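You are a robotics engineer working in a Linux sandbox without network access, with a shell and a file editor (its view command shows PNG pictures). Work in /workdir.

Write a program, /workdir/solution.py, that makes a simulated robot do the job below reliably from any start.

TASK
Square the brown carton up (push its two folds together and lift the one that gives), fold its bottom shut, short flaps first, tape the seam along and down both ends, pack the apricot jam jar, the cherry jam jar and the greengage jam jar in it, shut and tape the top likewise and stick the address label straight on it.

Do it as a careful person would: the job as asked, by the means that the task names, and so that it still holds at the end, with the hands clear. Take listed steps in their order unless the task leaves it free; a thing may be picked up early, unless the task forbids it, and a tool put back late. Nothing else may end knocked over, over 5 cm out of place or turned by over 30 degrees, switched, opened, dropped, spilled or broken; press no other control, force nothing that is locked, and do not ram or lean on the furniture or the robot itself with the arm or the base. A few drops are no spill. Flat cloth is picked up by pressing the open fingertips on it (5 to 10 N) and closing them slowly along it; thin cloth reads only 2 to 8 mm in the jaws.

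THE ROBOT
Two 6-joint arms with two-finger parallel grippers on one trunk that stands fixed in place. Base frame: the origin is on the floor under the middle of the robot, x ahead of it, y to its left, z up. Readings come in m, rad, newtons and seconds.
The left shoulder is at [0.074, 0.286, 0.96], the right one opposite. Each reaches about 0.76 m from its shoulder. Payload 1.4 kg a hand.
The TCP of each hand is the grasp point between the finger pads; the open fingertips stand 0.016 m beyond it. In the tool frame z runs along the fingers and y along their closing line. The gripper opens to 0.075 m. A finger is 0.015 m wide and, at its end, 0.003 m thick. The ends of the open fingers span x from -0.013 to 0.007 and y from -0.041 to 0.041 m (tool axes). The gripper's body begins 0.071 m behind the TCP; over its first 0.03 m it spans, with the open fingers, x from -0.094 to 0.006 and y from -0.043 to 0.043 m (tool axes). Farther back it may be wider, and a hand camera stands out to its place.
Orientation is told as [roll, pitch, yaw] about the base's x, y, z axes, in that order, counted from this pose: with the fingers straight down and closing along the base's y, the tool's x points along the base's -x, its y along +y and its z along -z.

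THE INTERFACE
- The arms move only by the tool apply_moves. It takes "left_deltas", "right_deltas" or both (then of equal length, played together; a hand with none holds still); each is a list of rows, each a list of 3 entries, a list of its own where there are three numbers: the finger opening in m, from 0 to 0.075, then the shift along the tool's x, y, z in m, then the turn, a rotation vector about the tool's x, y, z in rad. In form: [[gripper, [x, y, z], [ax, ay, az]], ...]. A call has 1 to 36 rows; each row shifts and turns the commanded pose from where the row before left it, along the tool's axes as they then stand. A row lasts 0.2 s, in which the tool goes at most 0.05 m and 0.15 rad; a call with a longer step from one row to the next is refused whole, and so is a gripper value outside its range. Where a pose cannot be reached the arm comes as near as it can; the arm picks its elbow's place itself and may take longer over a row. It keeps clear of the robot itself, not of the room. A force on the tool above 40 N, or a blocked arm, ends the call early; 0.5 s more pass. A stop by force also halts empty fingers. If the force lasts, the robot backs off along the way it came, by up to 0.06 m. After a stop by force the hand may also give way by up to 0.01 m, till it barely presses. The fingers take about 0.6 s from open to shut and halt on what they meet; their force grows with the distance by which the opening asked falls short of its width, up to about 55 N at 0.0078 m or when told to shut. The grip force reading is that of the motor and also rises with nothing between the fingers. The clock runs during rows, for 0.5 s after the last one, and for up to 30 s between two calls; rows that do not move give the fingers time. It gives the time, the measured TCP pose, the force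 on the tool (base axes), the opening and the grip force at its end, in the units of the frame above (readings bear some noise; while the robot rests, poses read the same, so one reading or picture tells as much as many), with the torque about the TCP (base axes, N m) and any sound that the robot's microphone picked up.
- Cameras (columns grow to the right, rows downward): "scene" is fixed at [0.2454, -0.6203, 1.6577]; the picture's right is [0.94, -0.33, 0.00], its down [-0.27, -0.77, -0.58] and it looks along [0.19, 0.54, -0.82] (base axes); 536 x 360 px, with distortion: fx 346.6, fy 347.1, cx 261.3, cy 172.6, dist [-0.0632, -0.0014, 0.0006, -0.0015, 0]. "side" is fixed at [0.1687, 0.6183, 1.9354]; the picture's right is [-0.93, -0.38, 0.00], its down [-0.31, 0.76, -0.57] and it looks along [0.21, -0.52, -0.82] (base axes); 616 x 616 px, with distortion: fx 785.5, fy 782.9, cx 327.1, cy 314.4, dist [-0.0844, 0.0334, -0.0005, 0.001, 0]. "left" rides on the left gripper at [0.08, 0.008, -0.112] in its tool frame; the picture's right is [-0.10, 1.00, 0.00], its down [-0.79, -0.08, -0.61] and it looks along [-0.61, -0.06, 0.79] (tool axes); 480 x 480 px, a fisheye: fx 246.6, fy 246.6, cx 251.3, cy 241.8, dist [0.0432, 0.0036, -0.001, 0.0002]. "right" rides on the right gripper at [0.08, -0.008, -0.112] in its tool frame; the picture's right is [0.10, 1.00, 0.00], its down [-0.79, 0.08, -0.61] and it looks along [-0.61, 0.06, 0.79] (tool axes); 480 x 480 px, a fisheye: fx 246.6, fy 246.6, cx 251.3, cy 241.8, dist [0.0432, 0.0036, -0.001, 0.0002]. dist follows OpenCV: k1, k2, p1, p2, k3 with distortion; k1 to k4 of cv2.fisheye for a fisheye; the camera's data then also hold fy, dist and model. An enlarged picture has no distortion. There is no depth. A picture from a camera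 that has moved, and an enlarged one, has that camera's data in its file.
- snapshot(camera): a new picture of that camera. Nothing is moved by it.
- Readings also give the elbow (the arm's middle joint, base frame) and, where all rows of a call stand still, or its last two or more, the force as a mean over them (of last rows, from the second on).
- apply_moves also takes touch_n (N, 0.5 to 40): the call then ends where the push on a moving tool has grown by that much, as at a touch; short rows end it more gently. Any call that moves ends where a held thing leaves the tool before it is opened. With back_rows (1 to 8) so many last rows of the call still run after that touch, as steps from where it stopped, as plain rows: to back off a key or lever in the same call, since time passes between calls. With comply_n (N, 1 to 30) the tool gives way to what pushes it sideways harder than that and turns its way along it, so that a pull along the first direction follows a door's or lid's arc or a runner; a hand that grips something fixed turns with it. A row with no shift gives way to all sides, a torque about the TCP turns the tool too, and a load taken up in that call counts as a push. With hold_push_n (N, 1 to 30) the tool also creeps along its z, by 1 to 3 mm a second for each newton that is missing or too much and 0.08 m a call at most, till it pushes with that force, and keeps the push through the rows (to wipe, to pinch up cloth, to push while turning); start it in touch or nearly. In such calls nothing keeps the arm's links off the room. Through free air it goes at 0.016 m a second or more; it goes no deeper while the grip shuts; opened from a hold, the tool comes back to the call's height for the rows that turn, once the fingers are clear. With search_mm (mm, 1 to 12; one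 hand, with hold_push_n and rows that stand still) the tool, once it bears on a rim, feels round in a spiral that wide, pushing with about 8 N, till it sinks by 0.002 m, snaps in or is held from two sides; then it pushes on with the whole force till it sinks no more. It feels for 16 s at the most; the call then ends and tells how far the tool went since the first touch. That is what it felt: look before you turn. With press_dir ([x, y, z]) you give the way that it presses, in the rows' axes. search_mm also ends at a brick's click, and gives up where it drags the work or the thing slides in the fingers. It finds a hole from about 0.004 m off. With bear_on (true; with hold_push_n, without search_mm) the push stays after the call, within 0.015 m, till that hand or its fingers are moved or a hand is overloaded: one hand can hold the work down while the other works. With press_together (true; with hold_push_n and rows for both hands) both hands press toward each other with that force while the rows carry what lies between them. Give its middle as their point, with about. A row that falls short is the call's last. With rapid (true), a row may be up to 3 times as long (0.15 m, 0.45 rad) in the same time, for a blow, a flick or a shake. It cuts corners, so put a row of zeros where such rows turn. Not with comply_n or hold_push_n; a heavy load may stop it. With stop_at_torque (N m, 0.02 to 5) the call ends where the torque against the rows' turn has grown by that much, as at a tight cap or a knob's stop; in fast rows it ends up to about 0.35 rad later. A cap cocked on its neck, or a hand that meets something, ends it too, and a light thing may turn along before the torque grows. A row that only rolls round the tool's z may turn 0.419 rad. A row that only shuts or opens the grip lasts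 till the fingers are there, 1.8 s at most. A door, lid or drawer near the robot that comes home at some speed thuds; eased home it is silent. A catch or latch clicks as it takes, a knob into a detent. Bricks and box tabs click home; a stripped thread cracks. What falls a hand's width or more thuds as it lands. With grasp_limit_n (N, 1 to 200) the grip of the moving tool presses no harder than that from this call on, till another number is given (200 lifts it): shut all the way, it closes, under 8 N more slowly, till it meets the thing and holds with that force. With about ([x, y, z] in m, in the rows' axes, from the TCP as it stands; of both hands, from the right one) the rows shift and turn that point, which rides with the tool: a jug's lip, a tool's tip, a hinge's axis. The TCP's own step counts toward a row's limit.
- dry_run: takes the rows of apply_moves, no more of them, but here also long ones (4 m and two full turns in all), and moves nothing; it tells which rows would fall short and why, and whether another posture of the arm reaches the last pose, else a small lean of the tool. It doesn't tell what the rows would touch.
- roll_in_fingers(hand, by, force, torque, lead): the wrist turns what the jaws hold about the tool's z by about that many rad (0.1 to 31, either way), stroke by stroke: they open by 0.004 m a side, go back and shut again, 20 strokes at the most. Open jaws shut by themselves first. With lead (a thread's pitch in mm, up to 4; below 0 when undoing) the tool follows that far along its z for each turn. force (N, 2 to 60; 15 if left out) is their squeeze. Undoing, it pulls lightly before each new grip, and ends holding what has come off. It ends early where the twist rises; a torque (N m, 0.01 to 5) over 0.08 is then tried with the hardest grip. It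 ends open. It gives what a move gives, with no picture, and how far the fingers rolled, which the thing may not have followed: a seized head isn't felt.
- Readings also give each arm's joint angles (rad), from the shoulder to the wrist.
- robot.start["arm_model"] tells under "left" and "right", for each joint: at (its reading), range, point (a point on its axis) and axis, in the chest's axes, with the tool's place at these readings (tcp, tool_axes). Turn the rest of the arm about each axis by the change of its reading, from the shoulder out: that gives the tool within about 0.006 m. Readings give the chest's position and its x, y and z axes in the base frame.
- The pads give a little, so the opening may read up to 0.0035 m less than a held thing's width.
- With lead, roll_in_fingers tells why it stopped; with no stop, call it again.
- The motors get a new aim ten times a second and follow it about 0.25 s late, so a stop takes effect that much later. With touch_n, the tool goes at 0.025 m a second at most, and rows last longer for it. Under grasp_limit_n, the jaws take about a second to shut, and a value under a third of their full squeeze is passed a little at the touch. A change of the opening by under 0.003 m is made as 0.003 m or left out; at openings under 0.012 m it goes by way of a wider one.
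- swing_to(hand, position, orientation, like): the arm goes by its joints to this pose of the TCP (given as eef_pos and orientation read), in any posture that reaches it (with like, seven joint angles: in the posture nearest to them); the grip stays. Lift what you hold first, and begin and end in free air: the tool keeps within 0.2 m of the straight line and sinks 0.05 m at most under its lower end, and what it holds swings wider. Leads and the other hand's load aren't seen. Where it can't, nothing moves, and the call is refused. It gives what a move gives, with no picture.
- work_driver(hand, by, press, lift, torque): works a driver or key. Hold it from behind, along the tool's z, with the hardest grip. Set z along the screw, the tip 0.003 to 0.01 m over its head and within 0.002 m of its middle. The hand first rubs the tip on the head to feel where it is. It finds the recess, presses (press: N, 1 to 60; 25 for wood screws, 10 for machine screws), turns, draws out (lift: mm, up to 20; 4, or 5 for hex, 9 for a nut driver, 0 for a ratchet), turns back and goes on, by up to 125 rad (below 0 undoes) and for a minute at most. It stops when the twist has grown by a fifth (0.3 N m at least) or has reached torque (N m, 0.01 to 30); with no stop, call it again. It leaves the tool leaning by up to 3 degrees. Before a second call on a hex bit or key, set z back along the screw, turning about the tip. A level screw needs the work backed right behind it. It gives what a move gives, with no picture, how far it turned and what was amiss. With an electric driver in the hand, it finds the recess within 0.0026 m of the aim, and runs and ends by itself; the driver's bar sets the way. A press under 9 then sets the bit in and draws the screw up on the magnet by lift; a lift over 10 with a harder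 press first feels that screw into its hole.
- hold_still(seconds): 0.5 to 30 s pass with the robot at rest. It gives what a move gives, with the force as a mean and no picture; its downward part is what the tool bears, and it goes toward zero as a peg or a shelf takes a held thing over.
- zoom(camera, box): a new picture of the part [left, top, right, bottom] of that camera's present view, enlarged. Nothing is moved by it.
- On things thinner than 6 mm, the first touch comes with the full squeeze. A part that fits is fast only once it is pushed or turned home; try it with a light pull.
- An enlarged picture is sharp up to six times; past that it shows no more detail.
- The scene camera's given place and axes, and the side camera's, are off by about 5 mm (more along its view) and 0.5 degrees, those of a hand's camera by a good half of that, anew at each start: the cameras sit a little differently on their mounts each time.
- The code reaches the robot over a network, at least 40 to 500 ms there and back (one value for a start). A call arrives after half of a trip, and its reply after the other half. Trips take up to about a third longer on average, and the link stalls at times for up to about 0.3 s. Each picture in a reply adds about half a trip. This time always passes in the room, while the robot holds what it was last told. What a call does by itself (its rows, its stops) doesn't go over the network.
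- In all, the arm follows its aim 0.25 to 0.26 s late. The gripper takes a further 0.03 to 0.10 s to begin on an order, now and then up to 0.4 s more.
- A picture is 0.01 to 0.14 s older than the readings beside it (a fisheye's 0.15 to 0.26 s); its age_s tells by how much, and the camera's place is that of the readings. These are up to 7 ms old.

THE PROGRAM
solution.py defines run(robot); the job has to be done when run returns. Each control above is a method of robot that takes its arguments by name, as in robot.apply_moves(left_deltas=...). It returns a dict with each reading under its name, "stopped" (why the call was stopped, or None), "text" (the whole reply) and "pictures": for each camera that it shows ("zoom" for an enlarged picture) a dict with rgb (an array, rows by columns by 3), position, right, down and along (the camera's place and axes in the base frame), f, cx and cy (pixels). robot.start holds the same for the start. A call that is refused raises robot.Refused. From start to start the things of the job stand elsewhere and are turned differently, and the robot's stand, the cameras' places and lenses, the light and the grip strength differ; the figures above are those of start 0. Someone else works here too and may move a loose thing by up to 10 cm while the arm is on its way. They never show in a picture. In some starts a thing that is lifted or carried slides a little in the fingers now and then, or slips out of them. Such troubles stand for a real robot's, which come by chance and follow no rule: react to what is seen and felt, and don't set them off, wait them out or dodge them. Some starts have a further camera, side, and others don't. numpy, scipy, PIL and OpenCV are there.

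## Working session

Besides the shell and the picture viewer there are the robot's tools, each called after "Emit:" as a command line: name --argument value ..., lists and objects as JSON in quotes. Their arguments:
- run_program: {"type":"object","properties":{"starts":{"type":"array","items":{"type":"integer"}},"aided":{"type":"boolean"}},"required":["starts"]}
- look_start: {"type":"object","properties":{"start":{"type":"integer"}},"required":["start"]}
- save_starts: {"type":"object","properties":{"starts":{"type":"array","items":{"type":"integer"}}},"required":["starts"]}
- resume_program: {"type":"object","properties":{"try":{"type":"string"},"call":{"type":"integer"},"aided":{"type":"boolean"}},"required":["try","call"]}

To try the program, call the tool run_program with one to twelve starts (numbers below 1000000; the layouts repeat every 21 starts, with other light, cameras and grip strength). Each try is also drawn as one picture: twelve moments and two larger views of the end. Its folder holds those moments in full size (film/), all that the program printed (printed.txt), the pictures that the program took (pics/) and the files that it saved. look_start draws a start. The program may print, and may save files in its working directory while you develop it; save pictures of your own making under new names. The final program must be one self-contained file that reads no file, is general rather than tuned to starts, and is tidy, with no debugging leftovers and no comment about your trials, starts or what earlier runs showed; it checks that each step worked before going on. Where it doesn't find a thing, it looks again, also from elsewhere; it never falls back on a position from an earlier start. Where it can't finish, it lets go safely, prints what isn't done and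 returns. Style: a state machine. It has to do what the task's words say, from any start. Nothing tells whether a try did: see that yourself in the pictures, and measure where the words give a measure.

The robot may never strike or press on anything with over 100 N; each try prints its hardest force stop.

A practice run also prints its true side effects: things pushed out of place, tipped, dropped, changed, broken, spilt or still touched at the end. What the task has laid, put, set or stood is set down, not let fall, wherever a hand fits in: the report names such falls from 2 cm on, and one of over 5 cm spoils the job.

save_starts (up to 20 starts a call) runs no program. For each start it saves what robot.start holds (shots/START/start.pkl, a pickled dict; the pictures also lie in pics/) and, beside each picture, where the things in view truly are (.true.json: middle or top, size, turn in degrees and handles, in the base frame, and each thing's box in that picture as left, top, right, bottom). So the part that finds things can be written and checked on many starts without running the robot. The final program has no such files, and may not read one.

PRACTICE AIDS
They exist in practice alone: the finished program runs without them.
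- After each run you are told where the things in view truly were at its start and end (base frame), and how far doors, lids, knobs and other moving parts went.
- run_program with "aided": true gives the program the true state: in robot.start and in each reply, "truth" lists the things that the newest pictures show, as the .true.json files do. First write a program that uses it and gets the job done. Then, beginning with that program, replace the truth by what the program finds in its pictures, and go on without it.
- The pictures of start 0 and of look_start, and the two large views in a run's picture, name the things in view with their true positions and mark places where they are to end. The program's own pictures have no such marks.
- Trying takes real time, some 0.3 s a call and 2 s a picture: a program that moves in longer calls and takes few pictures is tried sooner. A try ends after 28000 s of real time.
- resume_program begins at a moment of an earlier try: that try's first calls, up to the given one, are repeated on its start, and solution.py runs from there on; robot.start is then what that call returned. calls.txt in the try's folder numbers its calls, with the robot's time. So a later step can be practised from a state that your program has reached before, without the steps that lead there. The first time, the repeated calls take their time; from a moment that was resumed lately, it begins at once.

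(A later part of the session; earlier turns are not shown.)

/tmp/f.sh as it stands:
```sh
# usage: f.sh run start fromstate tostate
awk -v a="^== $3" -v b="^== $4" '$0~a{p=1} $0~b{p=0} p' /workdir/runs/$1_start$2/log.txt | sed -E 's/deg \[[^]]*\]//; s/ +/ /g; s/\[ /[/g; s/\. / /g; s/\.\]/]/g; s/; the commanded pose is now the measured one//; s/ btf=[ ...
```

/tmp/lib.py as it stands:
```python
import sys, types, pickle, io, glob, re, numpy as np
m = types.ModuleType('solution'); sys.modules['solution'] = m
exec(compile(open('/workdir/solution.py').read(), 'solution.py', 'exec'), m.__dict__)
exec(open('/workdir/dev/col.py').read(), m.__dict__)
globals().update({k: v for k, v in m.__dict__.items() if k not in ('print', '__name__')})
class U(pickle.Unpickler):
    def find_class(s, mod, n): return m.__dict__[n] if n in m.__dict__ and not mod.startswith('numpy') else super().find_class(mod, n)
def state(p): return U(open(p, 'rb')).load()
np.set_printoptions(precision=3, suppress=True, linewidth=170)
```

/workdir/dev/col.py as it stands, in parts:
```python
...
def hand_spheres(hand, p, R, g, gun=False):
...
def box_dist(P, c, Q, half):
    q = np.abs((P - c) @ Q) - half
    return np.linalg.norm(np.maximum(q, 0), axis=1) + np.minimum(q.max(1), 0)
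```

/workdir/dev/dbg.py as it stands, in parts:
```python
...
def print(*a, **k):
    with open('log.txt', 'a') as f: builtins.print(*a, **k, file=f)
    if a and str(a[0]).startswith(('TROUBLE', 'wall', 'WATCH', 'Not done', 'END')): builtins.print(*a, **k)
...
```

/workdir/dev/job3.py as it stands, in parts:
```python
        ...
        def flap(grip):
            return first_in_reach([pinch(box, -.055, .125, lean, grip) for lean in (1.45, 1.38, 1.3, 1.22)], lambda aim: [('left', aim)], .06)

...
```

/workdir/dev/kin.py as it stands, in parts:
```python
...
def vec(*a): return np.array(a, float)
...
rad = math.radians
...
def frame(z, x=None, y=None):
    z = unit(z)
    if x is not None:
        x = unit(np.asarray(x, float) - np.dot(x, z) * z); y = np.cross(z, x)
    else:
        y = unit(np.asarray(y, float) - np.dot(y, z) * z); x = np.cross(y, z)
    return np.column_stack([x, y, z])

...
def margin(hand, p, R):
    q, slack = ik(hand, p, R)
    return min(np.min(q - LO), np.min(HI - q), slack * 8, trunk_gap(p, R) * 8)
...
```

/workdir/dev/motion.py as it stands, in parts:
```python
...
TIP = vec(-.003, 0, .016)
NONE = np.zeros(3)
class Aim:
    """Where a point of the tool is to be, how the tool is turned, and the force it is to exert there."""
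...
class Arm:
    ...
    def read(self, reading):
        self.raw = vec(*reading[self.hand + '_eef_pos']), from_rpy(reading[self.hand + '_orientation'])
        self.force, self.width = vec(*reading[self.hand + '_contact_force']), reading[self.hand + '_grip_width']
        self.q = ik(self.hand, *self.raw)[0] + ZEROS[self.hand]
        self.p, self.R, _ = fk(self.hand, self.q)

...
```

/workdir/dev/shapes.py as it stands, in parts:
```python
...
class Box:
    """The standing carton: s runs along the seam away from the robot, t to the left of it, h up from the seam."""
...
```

```bash
cd /workdir; /tmp/f.sh 094 0 fold_short tip_over | cut -c1-150; cat /tmp/d.py | head -30
```

```text
== fold_short call 94 t=180.5
touch l p [0.351 -0.005 0.948] err [-3 2 -3] F [-2.6 2.3 0.2] w 0.0 m 0.24
touch r p [0.505 -0.047 0.967] err [-4 2 0] F [0.4 -1.3 0.7] w 0.0751 m 0.10
 bbf=0 bw=94 fbf=-1 ftf=1 lbf=32 ltf=-1 lw=86 rbf=32 rtf=1 rw=86 [0.433, -0.015, 0.906] -27.0 tilt 90
55 l p [0.365 -0.014 0.935] err [-4 0 -4] F [-2.9 1.8 4.4] w 0.0 m 0.28
55 r p [0.494 -0.042 0.956] err [0 0 3] F [0.4 -2.8 1.4] w 0.0751 m 0.09
 bbf=0 bw=93 fbf=-1 ftf=1 lbf=57 ltf=-1 lw=87 rbf=46 rtf=1 rw=87 [0.434, -0.016, 0.906] -27.0 tilt 90
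75 l p [0.369 -0.019 0.921] err [-7 -1 -2] F [-2.6 1.9 4.9] w 0.0 m 0.31
75 r p [0.487 -0.04 0.947] err [-2 1 -1] F [3.7 1.1 4.4] w 0.0751 m 0.13
 bbf=0 fbf=-1 ftf=1 lbf=78 ltf=-1 lw=87 rbf=57 rw=87 [0.435, -0.017, 0.906] -27.0 tilt 90
94 l p [0.375 -0.023 0.91 ] err [-3 -4 4] F [0.5 -0.3 3.4] w 0.0 m 0.33
94 r p [0.483 -0.037 0.938] err [-2 1 -2] F [4.1 1.8 4.6] w 0.0751 m 0.18
 bbf=0 fbf=-1 ftf=1 lbf=91 ltf=-1 lw=87 rbf=66 rw=87 [0.435, -0.017, 0.906] -27.0 tilt 90
96 l p [0.375 -0.023 0.908] err [-3 -4 3] F [0.2 0.2 4.3] w 0.0 m 0.33
96 r p [0.478 -0.034 0.916] err [-1 1 -6] F [2.8 2.1 3.3] w 0.0751 m 0.27
 bbf=0 fbf=-1 ftf=1 lbf=94 ltf=-1 lw=87 rbf=85 rw=87 [0.435, -0.017, 0.906] -27.0 tilt 90
in l p [0.374 -0.022 0.905] err [-3 -3 -0] F [1.9 -0.8 2.9] w 0.0 m 0.33
in r p [0.479 -0.035 0.902] err [-1 1 -1] F [2.1 1.3 4.4] w 0.0751 m 0.33
 bbf=0 fbf=-1 ftf=1 lbf=98 ltf=-1 lw=87 rbf=98 rw=87 [0.435, -0.017, 0.906] -27.0 tilt 90
held l p [0.326 0.006 0.975] err [1 -4 10] F [1.4 -0.8 0.2] w 0.0 m 0.29
held r p [0.478 -0.035 0.899] err [-2 1 -4] F [2.5 0.9 4 ] w 0.0748 m 0.33
 bbf=0 fbf=-1 ftf=1 lbf=100 lw=87 rbf=100 rtf=1 rw=87 [0.435, -0.017, 0.906] -27.0 tilt 90
== fold_left call 104 t=199.0
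 see [108] carton lss 0.025 score 0.25 (0.445 -0.017) yaw -27.0 skew 0.01 [94, 98, -2, 0] | err 7 1 yaw -0.0 skew -0.03 true 100 100 0 -1
 see [108] carton lss 0.025 score 0.25 (0.445 -0.017) yaw -27.0 skew 0.01 [94, 98, -2, 0] | err 7 1 yaw -0.0 skew -0.03 true 100 100 0 -1
 see [108] carton lss 0.12 score 0.26 (0.445 -0.017) yaw -27.0 skew 0.01 [94, 98, -1, -1] | err 7 1 yaw -0.0 skew -0.03 true 100 100 0 -1
shut l p [0.413 0.087 0.958] err [-0 -0 2] F [-2 1.4 0.6] w 0.0026 m 0.42
 bbf=-1 fbf=-1 ftf=1 lbf=100 lw=87 rbf=100 rtf=1 rw=87 [0.435, -0.017, 0.906] -27.0 tilt 90
36 l p [0.4 0.063 0.949] err [-0 -0 1] F [-1.4 3.2 6.7] w 0.0026 m 0.44
 bbf=35 fbf=-1 ftf=-1 lbf=98 ltf=-1 lw=87 rbf=98 rw=87 [0.437, -0.014, 0.906] -27.0 tilt 90
72 l p [0.391 0.047 0.925] err [-2 -2 -1] F [-0.9 0.5 5.2] w 0.0026 m 0.20
 bbf=71 fbf=-1 ftf=0 lbf=88 ltf=-1 lw=87 rbf=89 rw=87 [0.436, -0.017, 0.906] -28.0 tilt 90
flat r p [0.459 0.001 0.913] err [-9 -5 -1] F [-2 -0.6 7.7] w 0.0748 m 0.09
 bbf=90 fbf=-1 ftf=0 lbf=90 lw=87 rbf=90 rtf=1 rw=87 [0.433, -0.013, 0.906] -26.0 tilt 90
== fold_right call 120 t=232.5
 see [124] carton lss 0.025 score 0.27 (0.441 -0.012) yaw -26.1 skew 0.02 [90, 90, 90, -1] | err 5 3 yaw -0.1 skew -0.02 true 90 90 90 -1
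shut l p [0.336 -0.047 0.956] err [-0 -0 -0] F [-3.1 2 0.3] w 0.0026 m 0.47
 bbf=90 fbf=-1 ftf=0 lbf=90 lw=88 rbf=90 rtf=1 rw=88 [0.434, -0.013, 0.906] -27.0 tilt 90
36 l p [0.347 -0.023 0.946] err [-1 -0 -2] F [-4.4 2.4 7.6] w 0.0026 m 0.46
 bbf=90 fbf=34 lbf=90 ltf=-1 lw=88 rbf=90 rtf=1 rw=88 [0.434, -0.011, 0.906] -27.0 tilt 90
72 l p [0.354 -0.01 0.924] err [-2 -1 -1] F [-1.1 -1.1 6.5] w 0.0026 m 0.12
 bbf=90 fbf=72 lbf=90 ltf=-1 lw=88 rbf=90 rtf=1 rw=88 [0.434, -0.013, 0.906] -27.0 tilt 90
 let go bbf=52 bw=92 fbf=38 ftf=0 lbf=88 ltf=-1 lw=88 rbf=88 rtf=1 rw=88 [0.432, -0.014, 0.906] -27.0 tilt 90
== fetch_gun call 134 t=259.2
 see [138] tape gun r 0.025 score 0.83 (0.679 -0.284) yaw -96.2 |
shut r p [0.678 -0.284 0.767] err [-1 0 2] F [-4.8 0 2.5] w 0.0217 m 0.10
== aim_gun call 142 t=273.1
 see [146] carton l 0.025 score 0.46 (0.443 -0.015) yaw -26.9 skew 0.02 [88, 88, 52, 38] | err 9 0 yaw 0.1 skew -0.01 true 88 88 52 38
roller 0.42 -0.018 [-9 -25 3]
== shut_flaps call 148 t=281.3
hold l p [0.365 0.015 0.912] err [-6 -1 -2] F [-0.2 -2.3 20.6] w 0.0545 m 0.72
 bbf=90 fbf=90 ftf=-0 lbf=90 ltf=-1 lw=89 rbf=90 [0.433, -0.014, 0.906] -27.0 tilt 90
== tape_far_end call 153 t=289.9
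roll 0.121 -0.068 -10 1 0 at [119 18 -81] true [112 -9 -78] F [4 1 -5] 
roll 0.117 -0.058 -10 6 0 at [113 18 -68] true [112 -9 -67] F [8 2 -4] 
roll 0.117 -0.040 -10 7 0 at [111 17 -51] true [114 -12 -51] F [7 -1 -6] 
roll 0.117 -0.016 -10 6 0 at [112 19 -30] true [112 -8 -30] F [5 -1 -6] rip
roll 0.117 -0.006 -5 3.2 0 at [114 20 -14] true [112 -6 -13] F [6 1 -4] 
roll 0.117 0.000 -5 3.2 0 at [114 19 -13] true [112 -10 -12] F [3 0 -5] 
roll 0.117 0.006 -5 3.2 0 at [115 18 -8] true [112 -8 -7] F [4 -1 -5] 
roll 0.117 0.012 -5 3.2 0 at [113 17 1] true [111 -8 1] F [2 0 -5] 
roll 0.117 0.018 -5 3.2 0 at [101 17 12] true [99 -11 12] F [1 -0 -4] 
roll 0.117 0.024 -5 3.2 0 at [85 13 13] true [81 -14 15] F [-1 -1 -5] 
roll 0.102 0.024 0 2 2 at [73 16 11] true [68 -9 13] F [2 1 -2] 
roll 0.095 0.012 0 0 9 at [76 18 8] true [68 -9 13] F [1 0 6] rip
== tape_seam call 165 t=305.5
roll 0.078 0.012 0 1.2 9 at [75 19 8] true [66 -8 13] F [2 1 6] 
roll 0.055 0.012 0 1.2 9 at [63 22 8] true [57 -4 12] F [2 2 5] rip
roll 0.027 0.012 0 1.2 9 at [34 20 8] true [27 -9 13] F [3 2 5] rip
steady l p [0.452 0.043 0.912] err [-3 2 -2] F [-0.2 1.1 17.8] w 0.051 m 0.53
 bbf=90 fbf=90 lbf=90 ltf=-1 lw=89 rbf=90 rw=89 [0.433, -0.014, 0.906] -27.0 tilt 90
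roll -0.015 0.012 16 1.2 9 at [-15 19 9] true [-22 -8 12] F [2 1 5] rip, rip
roll -0.050 0.012 36 1.2 9 at [-51 20 10] true [-56 -8 12] F [1 1 5] rip, rip
roll -0.072 0.012 54 1.2 9 at [-70 22 10] true [-72 -6 12] F [1 -0 6] rip
roll -0.090 0.012 54 1.2 7 at [-90 19 10] true [-94 -9 11] F [0 0 3] rip
== tape_near_end call 174 t=325.4
roll -0.102 0.014 54 2 3 at [-109 21 11] true [-111 -6 13] F [0 -2 -1] rip
roll -0.109 0.014 54 2 3 at [-128 11 -11] true [-132 -16 -12] F [1 -2 -5] 
roll -0.119 -0.020 54 -2 1.2 at [-123 14 -31] true [-131 -12 -32] F [-2 0 -2] 
roll -0.117 -0.024 54 -5 1.2 at [-119 15 -29] true [-129 -10 -30] F [-5 -2 -4] rip
roll -0.117 -0.042 54 -6 1.2 at [-119 20 -37] true [-129 -6 -39] F [-6 -1 -2] 
roll -0.117 -0.056 54 -6 1.2 at [-119 21 -52] true [-130 -3 -55] F [-5 -0 -2] rip
roll -0.117 -0.056 42 -2 0 at [-120 23 -49] true [-127 -4 -51] F [-2 -1 -6] 
roll -0.117 -0.056 32 -2 0 at [-123 26 -49] true [-133 -3 -52] F [-4 -0 -5] snap
left the carton 
== check_tape call 183 t=340.4
 see [187] carton l 0.025 score 0.32 (0.444 -0.016) yaw -26.4 skew 0.02 [90, 90, 90, 90] | err 10 -1 yaw 0.6 skew 0.00 true 90 90 90 90
tape [[0.269, 0.0], [0.405, 0.001]]
== return_gun call 188 t=344.7
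laid r p [0.677 -0.281 0.767] err [-2 3 2] F [-0.6 0.7 2 ] w 0.0217 m 0.10
 see [194] tape gun r 0.025 score 0.81 (0.665 -0.276) yaw -98.3 |
== fold_short call 339 t=611.4
touch l p [0.357 0.014 0.875] err [-1 1 -2] F [-2.3 1.6 0.8] w 0.0 m 0.39
touch r p [0.502 -0.05 0.884] err [-1 -5 -9] F [3.9 0.5 0.5] w 0.0751 m 0.25
 fbf=90 ftf=-0 lbf=90 ltf=33 lw=89 rbf=90 rtf=32 rw=89 [0.439, -0.005, 0.748] 146.0 tilt 90
55 l p [0.367 0.005 0.862] err [-2 0 -2] F [-2.8 1.8 4.7] w 0.0 m 0.40
55 r p [0.492 -0.042 0.874] err [2 -7 -6] F [3.9 -0.7 2.4] w 0.0751 m 0.33
 fbf=90 ftf=-0 lbf=90 ltf=49 lw=89 rbf=90 rtf=56 rw=89 [0.439, -0.005, 0.748] 146.0 tilt 90
75 l p [0.373 -0.001 0.846] err [-2 -1 -3] F [-1.1 2.1 4.2] w 0.0 m 0.41
75 r p [0.489 -0.041 0.869] err [3 -8 -5] F [4.8 -0.4 2.5] w 0.0751 m 0.36
 fbf=90 ftf=-0 lbf=90 ltf=54 lw=89 rbf=90 rtf=79 rw=89 [0.439, -0.005, 0.748] 146.0 tilt 90
94 l p [0.375 -0.003 0.83 ] err [-2 -2 -3] F [0.1 -0.2 4.5] w 0.0 m 0.40
94 r p [0.486 -0.039 0.865] err [4 -9 -0] F [4 -0.3 3.7] w 0.0751 m 0.39
 bbf=90 fbf=90 ftf=-0 ltf=59 lw=89 rbf=90 rtf=98 rw=89 [0.439, -0.005, 0.748] 146.0 tilt 90
96 l p [0.375 -0.003 0.83 ] err [-2 -3 -1] F [0.6 0.5 4.7] w 0.0 m 0.40
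96 r p [0.48 -0.035 0.846] err [3 -9 -2] F [3.3 -0.6 3.2] w 0.0751 m 0.46
 fbf=90 ftf=-0 lbf=90 ltf=80 lw=89 rbf=90 rtf=98 rw=89 [0.439, -0.005, 0.748] 146.0 tilt 90
in l p [0.375 -0.003 0.83 ] err [-2 -3 -1] F [0.9 0.3 3.4] w 0.0 m 0.40
in r p [0.476 -0.031 0.828] err [7 -10 -1] F [1.5 -0.1 3.4] w 0.0751 m 0.53
 bbf=90 fbf=90 ftf=-0 ltf=98 lw=89 rbf=90 rtf=98 rw=89 [0.439, -0.005, 0.748] 146.0 tilt 90
held l p [0.329 0.027 0.899] err [2 -6 9] F [1.6 -0.6 -0.9] w 0.0 m 0.20
held r p [0.476 -0.031 0.827] err [6 -10 -2] F [2.1 -1.2 5.3] w 0.0751 m 0.53
 bbf=90 fbf=90 ftf=-0 lbf=90 ltf=98 lw=89 rtf=98 rw=89 [0.439, -0.005, 0.748] 146.0 tilt 90
== fold_left call 349 t=629.0
 see [353] carton lss 0.025 score 0.30 (0.448 -0.005) yaw -33.3 skew -0.04 [98, 98, 0, 0] | err 10 -1 yaw 0.7 skew -0.06 true 98 99 0 -0
shut l p [0.422 0.103 0.878] err [-1 0 -4] F [-3.4 2 1.2] w 0.0026 m 0.51
 bbf=90 fbf=90 ftf=-0 lbf=90 ltf=100 lw=89 rbf=90 rtf=99 rw=89 None None tilt 90
36 l p [0.408 0.085 0.87 ] err [-0 3 -4] F [-0.1 3 9.2] w 0.0029 m 0.48
 bbf=90 fbf=90 ftf=-0 lbf=90 ltf=100 lw=89 rbf=90 rtf=91 rw=89 None None tilt 90
72 l p [0.399 0.07 0.851] err [-1 2 -1] F [-3.4 2 9.7] w 0.0029 m 0.13
 bbf=90 fbf=90 ftf=-9 lbf=90 ltf=88 lw=89 rbf=90 rtf=89 rw=89 None None tilt 90
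flat r p [0.468 0.009 0.839] err [-4 -5 -1] F [3.3 -0.5 14.5] w 0.0748 m 0.20
 bbf=90 fbf=90 ftf=-1 lbf=90 ltf=90 lw=89 rbf=90 rtf=90 rw=89 None None tilt 90
== fold_right call 365 t=657.4
 see [369] carton lss 0.025 score 0.33 (0.445 -0.007) yaw -31.3 skew -0.00 [90, 90, 90, 0] | err 7 -1 yaw 0.7 skew -0.02 true 90 90 90 -1
shut l p [0.339 -0.033 0.881] err [0 0 -1] F [-3.3 3.6 1.8] w 0.0026 m 0.28
 fbf=90 ftf=-1 lbf=90 ltf=90 lw=89 rbf=90 rtf=90 rw=89 None None tilt 90
36 l p [0.352 -0.011 0.871] err [-1 0 -2] F [-2.3 1.1 6.6] w 0.0026 m 0.34
 fbf=90 ftf=35 lbf=90 ltf=90 lw=89 rbf=90 rtf=90 rw=89 None None tilt 90
72 l p [0.36 0.003 0.849] err [-1 0 -2] F [-3.4 2.3 5 ] w 0.0026 m 0.08
 fbf=90 ftf=72 lbf=90 ltf=90 lw=89 rbf=90 rtf=90 rw=89 None None tilt 90
 let go fbf=90 ftf=38 lbf=90 ltf=87 lw=89 rbf=90 rtf=88 rw=89 None None tilt 90
== fetch_gun call 379 t=684.5
 see [383] tape gun r 0.025 score 0.84 (0.663 -0.280) yaw -98.1 |
shut r p [0.668 -0.282 0.774] err [5 -3 9] F [-3.5 -0.5 2.9] w 0.0217 m 0.11
== aim_gun call 388 t=699.7
 see [392] carton l 0.025 score 0.54 (0.446 -0.007) yaw -30.9 skew -0.02 [88, 88, 52, 39] | err 9 -0 yaw 1.1 skew -0.04 true 88 87 52 38
roller 0.36 -0.004 [-7 -10 0]
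== shut_flaps call 394 t=708.1
hold l p [0.366 0.028 0.836] err [-11 -1 -4] F [-1.9 -2.7 21.5] w 0.0548 m 0.89
 fbf=90 ftf=90 lbf=90 ltf=90 lw=89 rtf=90 rw=89 None None tilt 90
== tape_far_end call 399 t=716.6
roll 0.121 -0.068 -10 1 0 at [118 1 -75] true [114 -10 -76] F [4 1 -5] 
roll 0.117 -0.058 -10 6 0 at [112 1 -65] true [113 -10 -66] F [8 1 -5] rip
roll 0.117 -0.040 -10 7 0 at [111 4 -48] true [112 -4 -49] F [6 -1 -6] rip, snap, rip
roll 0.117 -0.016 -10 6 0 at [111 5 -26] true [113 -6 -28] F [6 -0 -6] rip
roll 0.117 -0.006 -5 3.2 0 at [113 5 -14] true [114 -4 -15] F [6 2 -4] rip
roll 0.117 0.000 -5 3.2 0 at [113 4 -11] true [114 -6 -12] F [3 -1 -6] 
roll 0.117 0.006 -5 3.2 0 at [113 3 -7] true [113 -7 -8] F [4 0 -5] 
roll 0.117 0.012 -5 3.2 0 at [112 4 2] true [111 -6 1] F [2 -1 -5] 
roll 0.117 0.018 -5 3.2 0 at [101 6 12] true [98 -4 11] F [1 -1 -4] 
roll 0.117 0.024 -5 3.2 0 at [82 0 13] true [78 -9 12] F [0 0 -4] 
roll 0.102 0.024 0 2 2 at [68 2 12] true [64 -8 11] F [2 2 -2] 
roll 0.095 0.012 0 0 9 at [75 6 8] true [67 -3 12] F [0 -1 7] snap, rip
== tape_seam call 411 t=732.0
roll 0.078 0.012 0 1.2 9 at [74 7 9] true [67 -4 12] F [2 1 5] 
roll 0.055 0.012 0 1.2 9 at [68 8 9] true [62 -2 11] F [2 0 5] rip
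roll 0.027 0.012 0 1.2 9 at [33 5 10] true [27 -5 11] F [3 1 3] rip
steady l p [0.456 0.048 0.838] err [-6 1 -2] F [-0.2 4.1 18.5] w 0.051 m 0.56
 fbf=90 ftf=90 lbf=90 ltf=90 lw=89 rtf=90 rw=89 None None tilt 90
roll -0.015 0.012 16 1.2 9 at [-19 3 10] true [-25 -7 12] F [1 1 4] rip
roll -0.050 0.012 36 1.2 9 at [-50 7 11] true [-52 -2 12] F [0 1 5] rip, rip
roll -0.072 0.012 54 1.2 9 at [-70 6 10] true [-70 -4 10] F [1 1 6] rip
roll -0.090 0.012 54 1.2 7 at [-90 3 11] true [-88 -6 12] F [2 -0 2] rip
== tape_near_end call 420 t=751.7
roll -0.102 0.015 54 2 3 at [-108 6 12] true [-107 -2 12] F [1 -2 -1] rip
roll -0.109 0.015 54 2 3 at [-128 -0 -5] true [-130 -9 -8] F [1 -1 -2] 
roll -0.119 -0.019 54 -2 1.2 at [-125 -2 -32] true [-129 -8 -35] F [-3 -0 -2] 
roll -0.117 -0.023 54 -5 1.2 at [-122 1 -30] true [-128 -7 -33] F [-5 -2 -5] rip
roll -0.117 -0.041 54 -6 1.2 at [-122 5 -38] true [-129 -4 -42] F [-6 -2 -2] rip
roll -0.117 -0.055 54 -6 1.2 at [-121 6 -53] true [-127 -0 -57] F [-7 -1 -3] snap, rip
roll -0.117 -0.055 42 -2 0 at [-122 9 -48] true [-128 2 -52] F [-3 1 -5] 
roll -0.117 -0.055 32 -2 0 at [-126 10 -47] true [-133 2 -51] F [-4 1 -5] snap
left the carton 
== check_tape call 429 t=766.7
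 see [433] carton l 0.025 score 0.36 (0.447 -0.007) yaw -31.4 skew -0.03 [90, 90, 90, 90] | err 10 -1 yaw 0.6 skew -0.04 true 90 90 90 90
tape [[0.276, 0.001], [0.457, 0.0]]
== return_gun call 434 t=771.0
laid r p [0.666 -0.28 0.774] err [3 -0 9] F [-2.6 0.2 3.8] w 0.0217 m 0.11
 see [440] tape gun r 0.025 score 0.83 (0.661 -0.276) yaw -98.0 |
== fetch_label call 440 t=783.2
slant -0.3 0.55
 see [443] label l 0.025 score 0.77 (0.416 0.263) yaw -9.0 | err 6 3 yaw 1.0
 see [447] label l 0.025 score 0.77 (0.405 0.265) yaw -10.0 | err -5 5 yaw 0.0
shut l p [0.37 0.276 0.825] err [6 -1 10] F [-4.8 2.7 5.7] w 0.0003 m 0.20
 see [452] label l 0.025 score 0.36 (0.415 0.352) yaw -3.0 | err 28 86 yaw 7.0 BAD
== stick call 452 t=804.5
 see [458] carton rss 0.025 score 0.38 (0.444 -0.002) yaw -31.9 skew -0.02 [90, 90, 90, 90] | err 7 5 yaw 0.1 skew -0.04 true 90 90 90 90
 label [37 23 87] yaw 0.9 tilt 25
laid l p [0.428 0.047 0.854] err [2 -1 4] F [3.3 -3 -0.5] w 0.0003 m 0.61
 label [4 23 10] yaw 0.9 tilt 1
pinned l p [0.427 0.048 0.854] err [1 -0 4] F [5.4 -3.6 -2.7] w 0.0003 m 0.61
pinned r p [0.484 -0.001 0.842] err [-5 -5 2] F [-1.8 -2.8 15.4] w 0.0 m 0.68
!! [473] stopped in row 7 (right hand): the force on the tool passed its limit at 40 N  []
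 see [485] carton rss 0.025 score 0.36 (0.437 0.002) yaw -31.1 skew -0.03 [90, 90, 90, 90] | err 7 2 yaw -0.1 skew -0.05 true 90 90 90 90
 see [486] label r 0.025 score 0.88 (0.463 0.020) yaw -32.1 | err 6 2 yaw -1.1
 label [9 24 0] yaw 0.1 tilt 0
== None call 487 t=859.7
END stick t=859.7 retries {} undone 0 []
wall 2073 s
import glob,re,numpy as np
for f in sorted(glob.glob('/workdir/runs/09[34]_start*/log.txt')):
    t = open(f).read(); seen=set()
    for mm in re.finditer(r'== tape_far_end.*?\n(.*?)== (tape_seam|back_off)', t, re.S):
        top = '== pack' in t[:mm.start()]
        if top in seen: continue
        seen.add(top)
        R = [(r[0].split(), np.array(r[1].split(), float), np.array(r[2].split(), float), np.array(r[3].split(), float), r[4]) for r in re.findall(r'roll (.*?) at \[(.*?)\] true \[(.*?)\] F \[(.*?)\](.*)', mm[1])]
        if len(R) < 5 or mm[2] != 'tape_seam': continue
        k = max(i for i, r in enumerate(R) if r[0][3] == '6'); w = R[k][2][0]
        print(f[14:25].ljust(11), 'T' if top else 'B', 'z6 %d t %d' % (R[k][2][2], R[k][2][1]), ' '.join('%d/%d:%d%s' % (r[2][0] - w + 12, r[2][2], r[3][0], ''.join(x[0].upper() for x in r[4].replace(',', '').split())) for r in R[k + 1:]))
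```

```bash
cd /workdir; /tmp/f.sh 094 0 pack fetch_label | sed -n '/== fold_short/,$p' | cut -c1-150; cat dev/kin.py | sed -n 60,135p
```

```text
== fold_short call 339 t=611.4
touch l p [0.357 0.014 0.875] err [-1 1 -2] F [-2.3 1.6 0.8] w 0.0 m 0.39
touch r p [0.502 -0.05 0.884] err [-1 -5 -9] F [3.9 0.5 0.5] w 0.0751 m 0.25
 fbf=90 ftf=-0 lbf=90 ltf=33 lw=89 rbf=90 rtf=32 rw=89 [0.439, -0.005, 0.748] 146.0 tilt 90
55 l p [0.367 0.005 0.862] err [-2 0 -2] F [-2.8 1.8 4.7] w 0.0 m 0.40
55 r p [0.492 -0.042 0.874] err [2 -7 -6] F [3.9 -0.7 2.4] w 0.0751 m 0.33
 fbf=90 ftf=-0 lbf=90 ltf=49 lw=89 rbf=90 rtf=56 rw=89 [0.439, -0.005, 0.748] 146.0 tilt 90
75 l p [0.373 -0.001 0.846] err [-2 -1 -3] F [-1.1 2.1 4.2] w 0.0 m 0.41
75 r p [0.489 -0.041 0.869] err [3 -8 -5] F [4.8 -0.4 2.5] w 0.0751 m 0.36
 fbf=90 ftf=-0 lbf=90 ltf=54 lw=89 rbf=90 rtf=79 rw=89 [0.439, -0.005, 0.748] 146.0 tilt 90
94 l p [0.375 -0.003 0.83 ] err [-2 -2 -3] F [0.1 -0.2 4.5] w 0.0 m 0.40
94 r p [0.486 -0.039 0.865] err [4 -9 -0] F [4 -0.3 3.7] w 0.0751 m 0.39
 bbf=90 fbf=90 ftf=-0 ltf=59 lw=89 rbf=90 rtf=98 rw=89 [0.439, -0.005, 0.748] 146.0 tilt 90
96 l p [0.375 -0.003 0.83 ] err [-2 -3 -1] F [0.6 0.5 4.7] w 0.0 m 0.40
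96 r p [0.48 -0.035 0.846] err [3 -9 -2] F [3.3 -0.6 3.2] w 0.0751 m 0.46
 fbf=90 ftf=-0 lbf=90 ltf=80 lw=89 rbf=90 rtf=98 rw=89 [0.439, -0.005, 0.748] 146.0 tilt 90
in l p [0.375 -0.003 0.83 ] err [-2 -3 -1] F [0.9 0.3 3.4] w 0.0 m 0.40
in r p [0.476 -0.031 0.828] err [7 -10 -1] F [1.5 -0.1 3.4] w 0.0751 m 0.53
 bbf=90 fbf=90 ftf=-0 ltf=98 lw=89 rbf=90 rtf=98 rw=89 [0.439, -0.005, 0.748] 146.0 tilt 90
held l p [0.329 0.027 0.899] err [2 -6 9] F [1.6 -0.6 -0.9] w 0.0 m 0.20
held r p [0.476 -0.031 0.827] err [6 -10 -2] F [2.1 -1.2 5.3] w 0.0751 m 0.53
 bbf=90 fbf=90 ftf=-0 lbf=90 ltf=98 lw=89 rtf=98 rw=89 [0.439, -0.005, 0.748] 146.0 tilt 90
== fold_left call 349 t=629.0
 see [353] carton lss 0.025 score 0.30 (0.448 -0.005) yaw -33.3 skew -0.04 [98, 98, 0, 0] | err 10 -1 yaw 0.7 skew -0.06 true 98 99 0 -0
shut l p [0.422 0.103 0.878] err [-1 0 -4] F [-3.4 2 1.2] w 0.0026 m 0.51
 bbf=90 fbf=90 ftf=-0 lbf=90 ltf=100 lw=89 rbf=90 rtf=99 rw=89 None None tilt 90
36 l p [0.408 0.085 0.87 ] err [-0 3 -4] F [-0.1 3 9.2] w 0.0029 m 0.48
 bbf=90 fbf=90 ftf=-0 lbf=90 ltf=100 lw=89 rbf=90 rtf=91 rw=89 None None tilt 90
72 l p [0.399 0.07 0.851] err [-1 2 -1] F [-3.4 2 9.7] w 0.0029 m 0.13
 bbf=90 fbf=90 ftf=-9 lbf=90 ltf=88 lw=89 rbf=90 rtf=89 rw=89 None None tilt 90
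flat r p [0.468 0.009 0.839] err [-4 -5 -1] F [3.3 -0.5 14.5] w 0.0748 m 0.20
 bbf=90 fbf=90 ftf=-1 lbf=90 ltf=90 lw=89 rbf=90 rtf=90 rw=89 None None tilt 90
== fold_right call 365 t=657.4
 see [369] carton lss 0.025 score 0.33 (0.445 -0.007) yaw -31.3 skew -0.00 [90, 90, 90, 0] | err 7 -1 yaw 0.7 skew -0.02 true 90 90 90 -1
shut l p [0.339 -0.033 0.881] err [0 0 -1] F [-3.3 3.6 1.8] w 0.0026 m 0.28
 fbf=90 ftf=-1 lbf=90 ltf=90 lw=89 rbf=90 rtf=90 rw=89 None None tilt 90
36 l p [0.352 -0.011 0.871] err [-1 0 -2] F [-2.3 1.1 6.6] w 0.0026 m 0.34
 fbf=90 ftf=35 lbf=90 ltf=90 lw=89 rbf=90 rtf=90 rw=89 None None tilt 90
72 l p [0.36 0.003 0.849] err [-1 0 -2] F [-3.4 2.3 5 ] w 0.0026 m 0.08
 fbf=90 ftf=72 lbf=90 ltf=90 lw=89 rbf=90 rtf=90 rw=89 None None tilt 90
 let go fbf=90 ftf=38 lbf=90 ltf=87 lw=89 rbf=90 rtf=88 rw=89 None None tilt 90
== fetch_gun call 379 t=684.5
 see [383] tape gun r 0.025 score 0.84 (0.663 -0.280) yaw -98.1 |
shut r p [0.668 -0.282 0.774] err [5 -3 9] F [-3.5 -0.5 2.9] w 0.0217 m 0.11
== aim_gun call 388 t=699.7
 see [392] carton l 0.025 score 0.54 (0.446 -0.007) yaw -30.9 skew -0.02 [88, 88, 52, 39] | err 9 -0 yaw 1.1 skew -0.04 true 88 87 52 38
roller 0.36 -0.004 [-7 -10 0]
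== shut_flaps call 394 t=708.1
hold l p [0.366 0.028 0.836] err [-11 -1 -4] F [-1.9 -2.7 21.5] w 0.0548 m 0.89
 fbf=90 ftf=90 lbf=90 ltf=90 lw=89 rtf=90 rw=89 None None tilt 90
== tape_far_end call 399 t=716.6
roll 0.121 -0.068 -10 1 0 at [118 1 -75] true [114 -10 -76] F [4 1 -5] 
roll 0.117 -0.058 -10 6 0 at [112 1 -65] true [113 -10 -66] F [8 1 -5] rip
roll 0.117 -0.040 -10 7 0 at [111 4 -48] true [112 -4 -49] F [6 -1 -6] rip, snap, rip
roll 0.117 -0.016 -10 6 0 at [111 5 -26] true [113 -6 -28] F [6 -0 -6] rip
roll 0.117 -0.006 -5 3.2 0 at [113 5 -14] true [114 -4 -15] F [6 2 -4] rip
roll 0.117 0.000 -5 3.2 0 at [113 4 -11] true [114 -6 -12] F [3 -1 -6] 
roll 0.117 0.006 -5 3.2 0 at [113 3 -7] true [113 -7 -8] F [4 0 -5] 
roll 0.117 0.012 -5 3.2 0 at [112 4 2] true [111 -6 1] F [2 -1 -5] 
roll 0.117 0.018 -5 3.2 0 at [101 6 12] true [98 -4 11] F [1 -1 -4] 
roll 0.117 0.024 -5 3.2 0 at [82 0 13] true [78 -9 12] F [0 0 -4] 
roll 0.102 0.024 0 2 2 at [68 2 12] true [64 -8 11] F [2 2 -2] 
roll 0.095 0.012 0 0 9 at [75 6 8] true [67 -3 12] F [0 -1 7] snap, rip
== tape_seam call 411 t=732.0
roll 0.078 0.012 0 1.2 9 at [74 7 9] true [67 -4 12] F [2 1 5] 
roll 0.055 0.012 0 1.2 9 at [68 8 9] true [62 -2 11] F [2 0 5] rip
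roll 0.027 0.012 0 1.2 9 at [33 5 10] true [27 -5 11] F [3 1 3] rip
steady l p [0.456 0.048 0.838] err [-6 1 -2] F [-0.2 4.1 18.5] w 0.051 m 0.56
 fbf=90 ftf=90 lbf=90 ltf=90 lw=89 rtf=90 rw=89 None None tilt 90
roll -0.015 0.012 16 1.2 9 at [-19 3 10] true [-25 -7 12] F [1 1 4] rip
roll -0.050 0.012 36 1.2 9 at [-50 7 11] true [-52 -2 12] F [0 1 5] rip, rip
roll -0.072 0.012 54 1.2 9 at [-70 6 10] true [-70 -4 10] F [1 1 6] rip
roll -0.090 0.012 54 1.2 7 at [-90 3 11] true [-88 -6 12] F [2 -0 2] rip
== tape_near_end call 420 t=751.7
roll -0.102 0.015 54 2 3 at [-108 6 12] true [-107 -2 12] F [1 -2 -1] rip
roll -0.109 0.015 54 2 3 at [-128 -0 -5] true [-130 -9 -8] F [1 -1 -2] 
roll -0.119 -0.019 54 -2 1.2 at [-125 -2 -32] true [-129 -8 -35] F [-3 -0 -2] 
roll -0.117 -0.023 54 -5 1.2 at [-122 1 -30] true [-128 -7 -33] F [-5 -2 -5] rip
roll -0.117 -0.041 54 -6 1.2 at [-122 5 -38] true [-129 -4 -42] F [-6 -2 -2] rip
roll -0.117 -0.055 54 -6 1.2 at [-121 6 -53] true [-127 -0 -57] F [-7 -1 -3] snap, rip
roll -0.117 -0.055 42 -2 0 at [-122 9 -48] true [-128 2 -52] F [-3 1 -5] 
roll -0.117 -0.055 32 -2 0 at [-126 10 -47] true [-133 2 -51] F [-4 1 -5] snap
left the carton 
== check_tape call 429 t=766.7
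 see [433] carton l 0.025 score 0.36 (0.447 -0.007) yaw -31.4 skew -0.03 [90, 90, 90, 90] | err 10 -1 yaw 0.6 skew -0.04 true 90 90 90 90
tape [[0.276, 0.001], [0.457, 0.0]]
== return_gun call 434 t=771.0
laid r p [0.666 -0.28 0.774] err [3 -0 9] F [-2.6 0.2 3.8] w 0.0217 m 0.11
 see [440] tape gun r 0.025 score 0.83 (0.661 -0.276) yaw -98.0 |
def trunk_gap(p, R):
    balls = p + HAND_BALLS[:, :3] @ R.T
    chest = np.hypot(np.maximum(balls[:, 0] - .162, 0), np.maximum(balls[:, 2] - .852, 0))
    post = np.hypot(np.maximum(np.hypot(balls[:, 0] - .06, np.abs(balls[:, 1]) - .3) - .057, 0), np.maximum(balls[:, 2] - .99, 0))
    return np.min(np.minimum(chest, post) - HAND_BALLS[:, 3])
def margin(hand, p, R):
    q, slack = ik(hand, p, R)
    return min(np.min(q - LO), np.min(HI - q), slack * 8, trunk_gap(p, R) * 8)
ARM_BALLS = np.array([
    [0, -7, 0, 5, 9], [0, -4, 34, -16, 21], [0, -4, -34, -16, 21], [0, -78, 45, -65, 19], [0, -78, -45, -65, 19], [0, -10, 36, -60, 27],
    [0, -10, -36, -60, 27], [0, -60, 0, -92, 37], [0, 86, 0, -122, 14], [0, 25, 0, -124, 12], [0, -44, 0, -161, 34],
    [1, 0, 0, -67, 48], [1, 16, 0, -36, 30], [1, -51, 0, -33, 33], [1, 20, 0, 5, 22], [1, -71, 0, -1, 33],
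    [2, 0, 0, 0, 46], [2, -7, 0, -66, 43], [2, -4, 0, -121, 34], [2, -5, 0, -189, 48], [2, 10, 0, -254, 57]])
def arm_gap(left, right):
    """The room between the two arms at these poses, the hands' room from each other left out."""
    link, centres = ARM_BALLS[:, 0], []
    for hand, (p, R) in ('left', left), ('right', right):
        _, elbow, knuckle, wrist = fk(hand, ik(hand, p, R)[0])[2]
        side = np.cross(Z, wrist - BASE[hand])
        origins = np.array([p, wrist, knuckle])
        axes = np.array([R, frame(wrist - knuckle, y=side), frame(knuckle - elbow, y=side)])
        centres.append(origins[link] + np.einsum('nij,nj->ni', axes[link], ARM_BALLS[:, 1:4] / 1000))
    gaps = np.linalg.norm(centres[0][:, None] - centres[1], axis=2) - (ARM_BALLS[:, 4:] + ARM_BALLS[:, 4]) / 1000
    in_hand = np.arange(len(link)) < 10
    return gaps[~(in_hand[:, None] & in_hand)].min()
def fk(hand, q):
    sg, q = 1 if hand == 'right' else -1, q + ZEROS[hand]
    az = sg * q[0]
    f, l = vec(math.cos(az), math.sin(az), 0), vec(-math.sin(az), math.cos(az), 0)
    d = lambda a: math.sin(a) * f + math.cos(a) * Z
    sh = BASE[hand] + .02 * f
    el = sh + UP * d(q[1]); j4 = el + FORE * d(q[1] + q[2] - BEND)
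    pitch = q[1] + q[2] + q[3]
    w = j4 + L4 * d(pitch)
    side = -sg * (q[4] - math.pi / 2)
    z = math.cos(side) * d(pitch) + math.sin(side) * l
    a5 = -math.cos(pitch) * f + math.sin(pitch) * Z
    R = frame(z, x=rotv(z * sg * q[5]) @ -a5)
    return w + L5 * z + OFF * R[:, 0], R, [sh, el, j4, w]
def twists(hand, q, point):
    """How a point that rides with the tool moves, and how the tool turns, with each joint."""
    p, R, _ = fk(hand, q)
    moved = [fk(hand, q + step)[:2] for step in np.eye(6) * 1e-4]
    return np.column_stack([np.r_[p2 + R2 @ R.T @ (point - p) - point, logr(R2 @ R.T)] for p2, R2 in moved]) / 1e-4


def fisheye(angle, k):
    square = angle * angle
    return angle * (1 + square * (k[0] + square * (k[1] + square * (k[2] + square * k[3]))))


def project(picture, points):
    """The pixels at which these points show."""
    x, y, z = np.moveaxis((points - picture['position']) @ picture['axes'], -1, 0)
    k = picture['dist']
    if picture.get('model') == 'fisheye':
        r = np.hypot(x, y) + 1e-12
        scale = fisheye(np.arctan2(r, z), k) / r
        u, v = x * scale, y * scale
    else:
        u, v = np.clip(x / z, -1.5, 1.5), np.clip(y / z, -1.5, 1.5)
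        r2 = u * u + v * v
        scale = 1 + r2 * (k[0] + r2 * (k[1] + r2 * k[4]))
        u, v = u * scale + 2 * k[2] * u * v + k[3] * (r2 + 2 * u * u), v * scale + k[2] * (r2 + 2 * v * v) + 2 * k[3] * u * v
    return np.stack([picture['cx'] + picture['f'] * u, picture['cy'] + picture['fy'] * v], -1)


def rays_of(picture, pixels):
    """The ways in which these pixels look, in the camera's axes."""
    flat = (pixels - [picture['cx'], picture['cy']]) / [picture['f'], picture['fy']]
    if picture.get('model') == 'fisheye':
        r, angles = np.hypot(*flat.T) + 1e-9, np.linspace(0, 1.6, 400)
        angle = np.interp(r, fisheye(angles, picture['dist']), angles)
        return np.column_stack([flat * (np.sin(angle) / r)[:, None], np.cos(angle)])
    rays = np.column_stack([cv2.undistortPoints(flat[:, None], np.eye(3), picture['dist'])[:, 0], np.ones(len(flat))])
    return rays / np.linalg.norm(rays, axis=1, keepdims=True)
```

```bash
cd /workdir; cat dev/col.py; cat > /tmp/e.py <<'E'
exec(open('/tmp/lib.py').read())
def corner(box, side, angle, lean, back=0, s=.077):
    hinge, up, _ = box.flap(side, angle)
    R = frame(box.e * math.sin(lean) - up * math.cos(lean), x=-up)
    return Aim(hinge - box.e * s + up * .044 - R[:, 2] * back, R, 0, NONE, TIP)
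box = Box((.45, 0), rad(-30), .174)
def gap(side, angle, lean, other, oa, grip=0.003, s=.077):
    a = corner(box, side, angle, lean, s=s)
    n, P, r = hand_spheres('left', a.tcp, a.R, grip, False)
    hinge, up, out = box.flap(other, oa)
    Q = np.column_stack([box.e, up, out])
    d = box_dist(P, hinge + up * .038, Q, vec(.105, .038, .0015)) - r
    i = d.argmin(); loc = Q.T @ (P[i] - hinge)
    return '%4.0f%s' % (d.min() * 1e3, n[i][0] + ('^' if loc[2] > 0 else 'v'))
for oa in 46, 52, 58:
    print('left flap at', oa)
    for ang in 60, 66, 72, 78:
        print(ang, ' '.join(gap(RIGHT, ang, L, LEFT, oa) for L in np.arange(.8, 1.35, .05)))
print('margins')
for seam in .174, .1:
  for c, yaw in ((.43, 0), -30), ((.45, -.01), -30), ((.465, .055), -26), ((.48, .03), -30), ((.45,.02),-36), ((.45,.02),-24):
    b = Box(c, rad(yaw), seam)
    for side, ang in (RIGHT, 72), (RIGHT, 66), (LEFT, 58):
        print(seam, c, yaw, side, ang, ' '.join('%5.2f' % min(margin('left', a.tcp, a.R) for a in (corner(b, side, ang, L), corner(b, side, 0, L, .055), corner(b, side, 44, L, .05))) for L in np.arange(.8, 1.35, .05)))
E
OMP_NUM_THREADS=1 timeout 200 python3 /tmp/e.py
```

```text
"""Offline clearance model: hands as spheres, things as boxes."""
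def hand_spheres(hand, p, R, g, gun=False):
    out = []
    for z in np.linspace(.014, -.066, 9):
        k = (.016 - z) / .082; th = .003 + .021 * k
        lo = np.interp(-z, [-.016, .045, .065], [-.012, -.045, -.09])
        for x in np.linspace(lo + th/2 if lo + th < .005 else -.004, .005 - min(th/2, .009), 4):
            for s in (-1, 1): out.append(('finger', vec(x, s * (g/2 + th/2), z), th/2 + .0005))
    for x in np.linspace(-.08, -.008, 4):
        for y in (-.029, 0, .029): out.append(('body', vec(x, y, -.086), .016))
    for z in (-.115, -.14, -.167): out.append(('motor', vec(-.044, 0, z), .032))
    for x in (0, .02, .04, .06): out.append(('stick', vec(x, 0, -.115), .006))
    out.append(('camera', vec(.08, 0, -.112), .014))
    if gun:
        for u in np.linspace(-.09, .02, 6): out.append(('handle', vec(u, 0, -.004), .016))
        for a in np.arange(8) * .785: out.append(('roll', vec(.0905 + .034*math.cos(a), -.0257 + .034*math.sin(a), -.004), .026))
        out.append(('blade', vec(.18, .012, -.004), .008))
    out = [(n, p + R @ c, r) for n, c, r in out]
    sh, el, j4, w = fk(hand, ik(hand, p, R)[0])[2]
    for n, a, b, r in ('wrist', j4, w, .036), ('fore', el, j4, .033), ('upper', sh, el, .038):
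        for t in np.linspace(0, 1, 3 if n == 'wrist' else 8): out.append((n, a + (b - a) * t, r))
    return [o[0] for o in out], np.array([o[1] for o in out]), np.array([o[2] for o in out])
def box_dist(P, c, Q, half):
    q = np.abs((P - c) @ Q) - half
left flap at 46
60   -9fv   -8fv   -7fv   -5fv   -2fv    1fv    3f^    6f^    8f^   12f^   15f^
66  -12f^  -10fv   -6fv   -5fv   -3f^   -2f^    0f^    4f^    8f^   11fv   15fv
72   -9fv   -8f^   -8f^   -9f^   -9f^   -5f^   -0fv    4fv    8fv   12f^   15f^
78  -13fv  -12fv   -9fv   -8fv   -6fv   -3f^    0f^    4f^    8f^   11fv   15fv
left flap at 52
60   -9fv   -7f^   -9f^   -8f^   -5f^   -1fv    2fv    5fv    8fv   11fv   14fv
66  -11fv  -10fv   -8fv   -6fv   -3fv    0fv    3f^    6f^    9f^   12f^   15fv
72  -12fv  -10fv   -9f^   -8f^   -6f^   -4f^   -0f^    4f^    8fv   11fv   14fv
78  -12f^  -12fv  -12fv  -11fv   -8fv   -4fv    0fv    5fv    8f^   12f^   15f^
left flap at 58
60   -7f^   -8f^   -9f^   -9f^   -8fv   -6fv   -3fv    0fv    3fv    6fv    9fv
66  -10fv   -7f^   -8f^   -8f^   -5f^   -1fv    1fv    4fv    6fv    9fv   12fv
72   -9f^  -10f^  -10f^  -10fv   -9fv   -6fv   -3fv    0fv    3fv    6fv    9fv
78  -10f^  -11f^  -11f^  -12f^   -9fv   -5fv   -0fv    4fv    6fv    9fv   11fv
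margins
0.174 (0.43, 0) -30 (0, -1) 72  0.50  0.45  0.42  0.38  0.33  0.27  0.21  0.15  0.09  0.04 -0.02
0.174 (0.43, 0) -30 (0, -1) 66  0.53  0.48  0.44  0.40  0.37  0.33  0.30  0.25  0.21  0.17  0.12
0.174 (0.43, 0) -30 (0, 1) 58  0.48  0.50  0.52  0.55  0.59  0.53  0.46  0.39  0.32  0.26  0.20
0.174 (0.45, -0.01) -30 (0, -1) 72  0.59  0.55  0.49  0.43  0.37  0.31  0.25  0.20  0.14  0.09  0.04
0.174 (0.45, -0.01) -30 (0, -1) 66  0.62  0.57  0.53  0.49  0.46  0.42  0.37  0.32  0.28  0.22  0.16
0.174 (0.45, -0.01) -30 (0, 1) 58  0.50  0.53  0.55  0.58  0.62  0.58  0.51  0.45  0.38  0.32  0.27
0.174 (0.465, 0.055) -26 (0, -1) 72  0.53  0.49  0.45  0.41  0.37  0.30  0.23  0.17  0.11  0.05 -0.01
0.174 (0.465, 0.055) -26 (0, -1) 66  0.56  0.51  0.47  0.43  0.39  0.35  0.31  0.25  0.20  0.16  0.12
0.174 (0.465, 0.055) -26 (0, 1) 58  0.54  0.57  0.60  0.59  0.53  0.46  0.39  0.33  0.27  0.21  0.16
0.174 (0.48, 0.03) -30 (0, -1) 72  0.55  0.60  0.58  0.51  0.43  0.37  0.30  0.24  0.18  0.12  0.06
0.174 (0.48, 0.03) -30 (0, -1) 66  0.61  0.65  0.60  0.55  0.51  0.46  0.40  0.34  0.29  0.25  0.18
0.174 (0.48, 0.03) -30 (0, 1) 58  0.60  0.64  0.67  0.64  0.57  0.51  0.45  0.39  0.33  0.27  0.22
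0.174 (0.45, 0.02) -36 (0, -1) 72  0.47  0.51  0.54  0.50  0.45  0.38  0.30  0.23  0.16  0.10  0.03
0.174 (0.45, 0.02) -36 (0, -1) 66  0.53  0.57  0.56  0.52  0.47  0.42  0.36  0.30  0.25  0.20  0.15
0.174 (0.45, 0.02) -36 (0, 1) 58  0.65  0.64  0.59  0.54  0.48  0.42  0.36  0.30  0.25  0.19  0.15
0.174 (0.45, 0.02) -24 (0, -1) 72  0.48  0.44  0.41  0.37  0.31  0.25  0.20  0.14  0.09  0.04 -0.01
0.174 (0.45, 0.02) -24 (0, -1) 66  0.51  0.47  0.43  0.40  0.36  0.33  0.30  0.27  0.23  0.19  0.13
0.174 (0.45, 0.02) -24 (0, 1) 58  0.44  0.46  0.48  0.50  0.53  0.56  0.50  0.44  0.37  0.31  0.24
0.1 (0.43, 0) -30 (0, -1) 72  0.24  0.16  0.07 -0.01 -0.08 -0.15 -0.22 -0.29 -0.35 -0.41 -0.46
0.1 (0.43, 0) -30 (0, -1) 66  0.35  0.31  0.26  0.17  0.08  0.00 -0.08 -0.15 -0.23 -0.30 -0.36
0.1 (0.43, 0) -30 (0, 1) 58  0.41  0.37  0.33  0.30  0.28  0.26  0.25  0.21  0.15  0.04 -0.07
0.1 (0.45, -0.01) -30 (0, -1) 72  0.31  0.23  0.15  0.07  0.00 -0.06 -0.13 -0.19 -0.25 -0.30 -0.35
0.1 (0.45, -0.01) -30 (0, -1) 66  0.50  0.41  0.32  0.24  0.16  0.08  0.01 -0.06 -0.13 -0.20 -0.26
0.1 (0.45, -0.01) -30 (0, 1) 58  0.50  0.48  0.45  0.42  0.41  0.40  0.34  0.28  0.20  0.10 -0.01
0.1 (0.465, 0.055) -26 (0, -1) 72  0.33  0.23  0.14  0.05 -0.03 -0.11 -0.19 -0.26 -0.33 -0.40 -0.46
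0.1 (0.465, 0.055) -26 (0, -1) 66  0.49  0.42  0.32  0.22  0.13  0.04 -0.05 -0.13 -0.21 -0.29 -0.36
0.1 (0.465, 0.055) -26 (0, 1) 58  0.54  0.51  0.48  0.43  0.37  0.30  0.25  0.19  0.08 -0.03 -0.14
0.1 (0.48, 0.03) -30 (0, -1) 72  0.45  0.35  0.26  0.17  0.09  0.01 -0.06 -0.13 -0.20 -0.26 -0.32
0.1 (0.48, 0.03) -30 (0, -1) 66  0.61  0.53  0.43  0.34  0.24  0.16  0.07 -0.01 -0.09 -0.16 -0.23
0.1 (0.48, 0.03) -30 (0, 1) 58  0.60  0.62  0.55  0.49  0.42  0.37  0.31  0.22  0.12  0.02 -0.07
0.1 (0.45, 0.02) -36 (0, -1) 72  0.47  0.39  0.29  0.18  0.09  0.00 -0.08 -0.16 -0.24 -0.31 -0.38
0.1 (0.45, 0.02) -36 (0, -1) 66  0.53  0.51  0.44  0.36  0.25  0.15  0.06 -0.03 -0.12 -0.21 -0.29
0.1 (0.45, 0.02) -36 (0, 1) 58  0.58  0.51  0.44  0.38  0.32  0.26  0.21  0.12  0.02 -0.07 -0.17
0.1 (0.45, 0.02) -24 (0, -1) 72  0.20  0.12  0.04 -0.03 -0.10 -0.17 -0.23 -0.29 -0.35 -0.40 -0.45
0.1 (0.45, 0.02) -24 (0, -1) 66  0.40  0.31  0.23  0.14  0.07 -0.01 -0.08 -0.15 -0.22 -0.29 -0.35
0.1 (0.45, 0.02) -24 (0, 1) 58  0.44  0.40  0.36  0.33  0.30  0.29  0.27  0.21  0.15  0.09 -0.02
```

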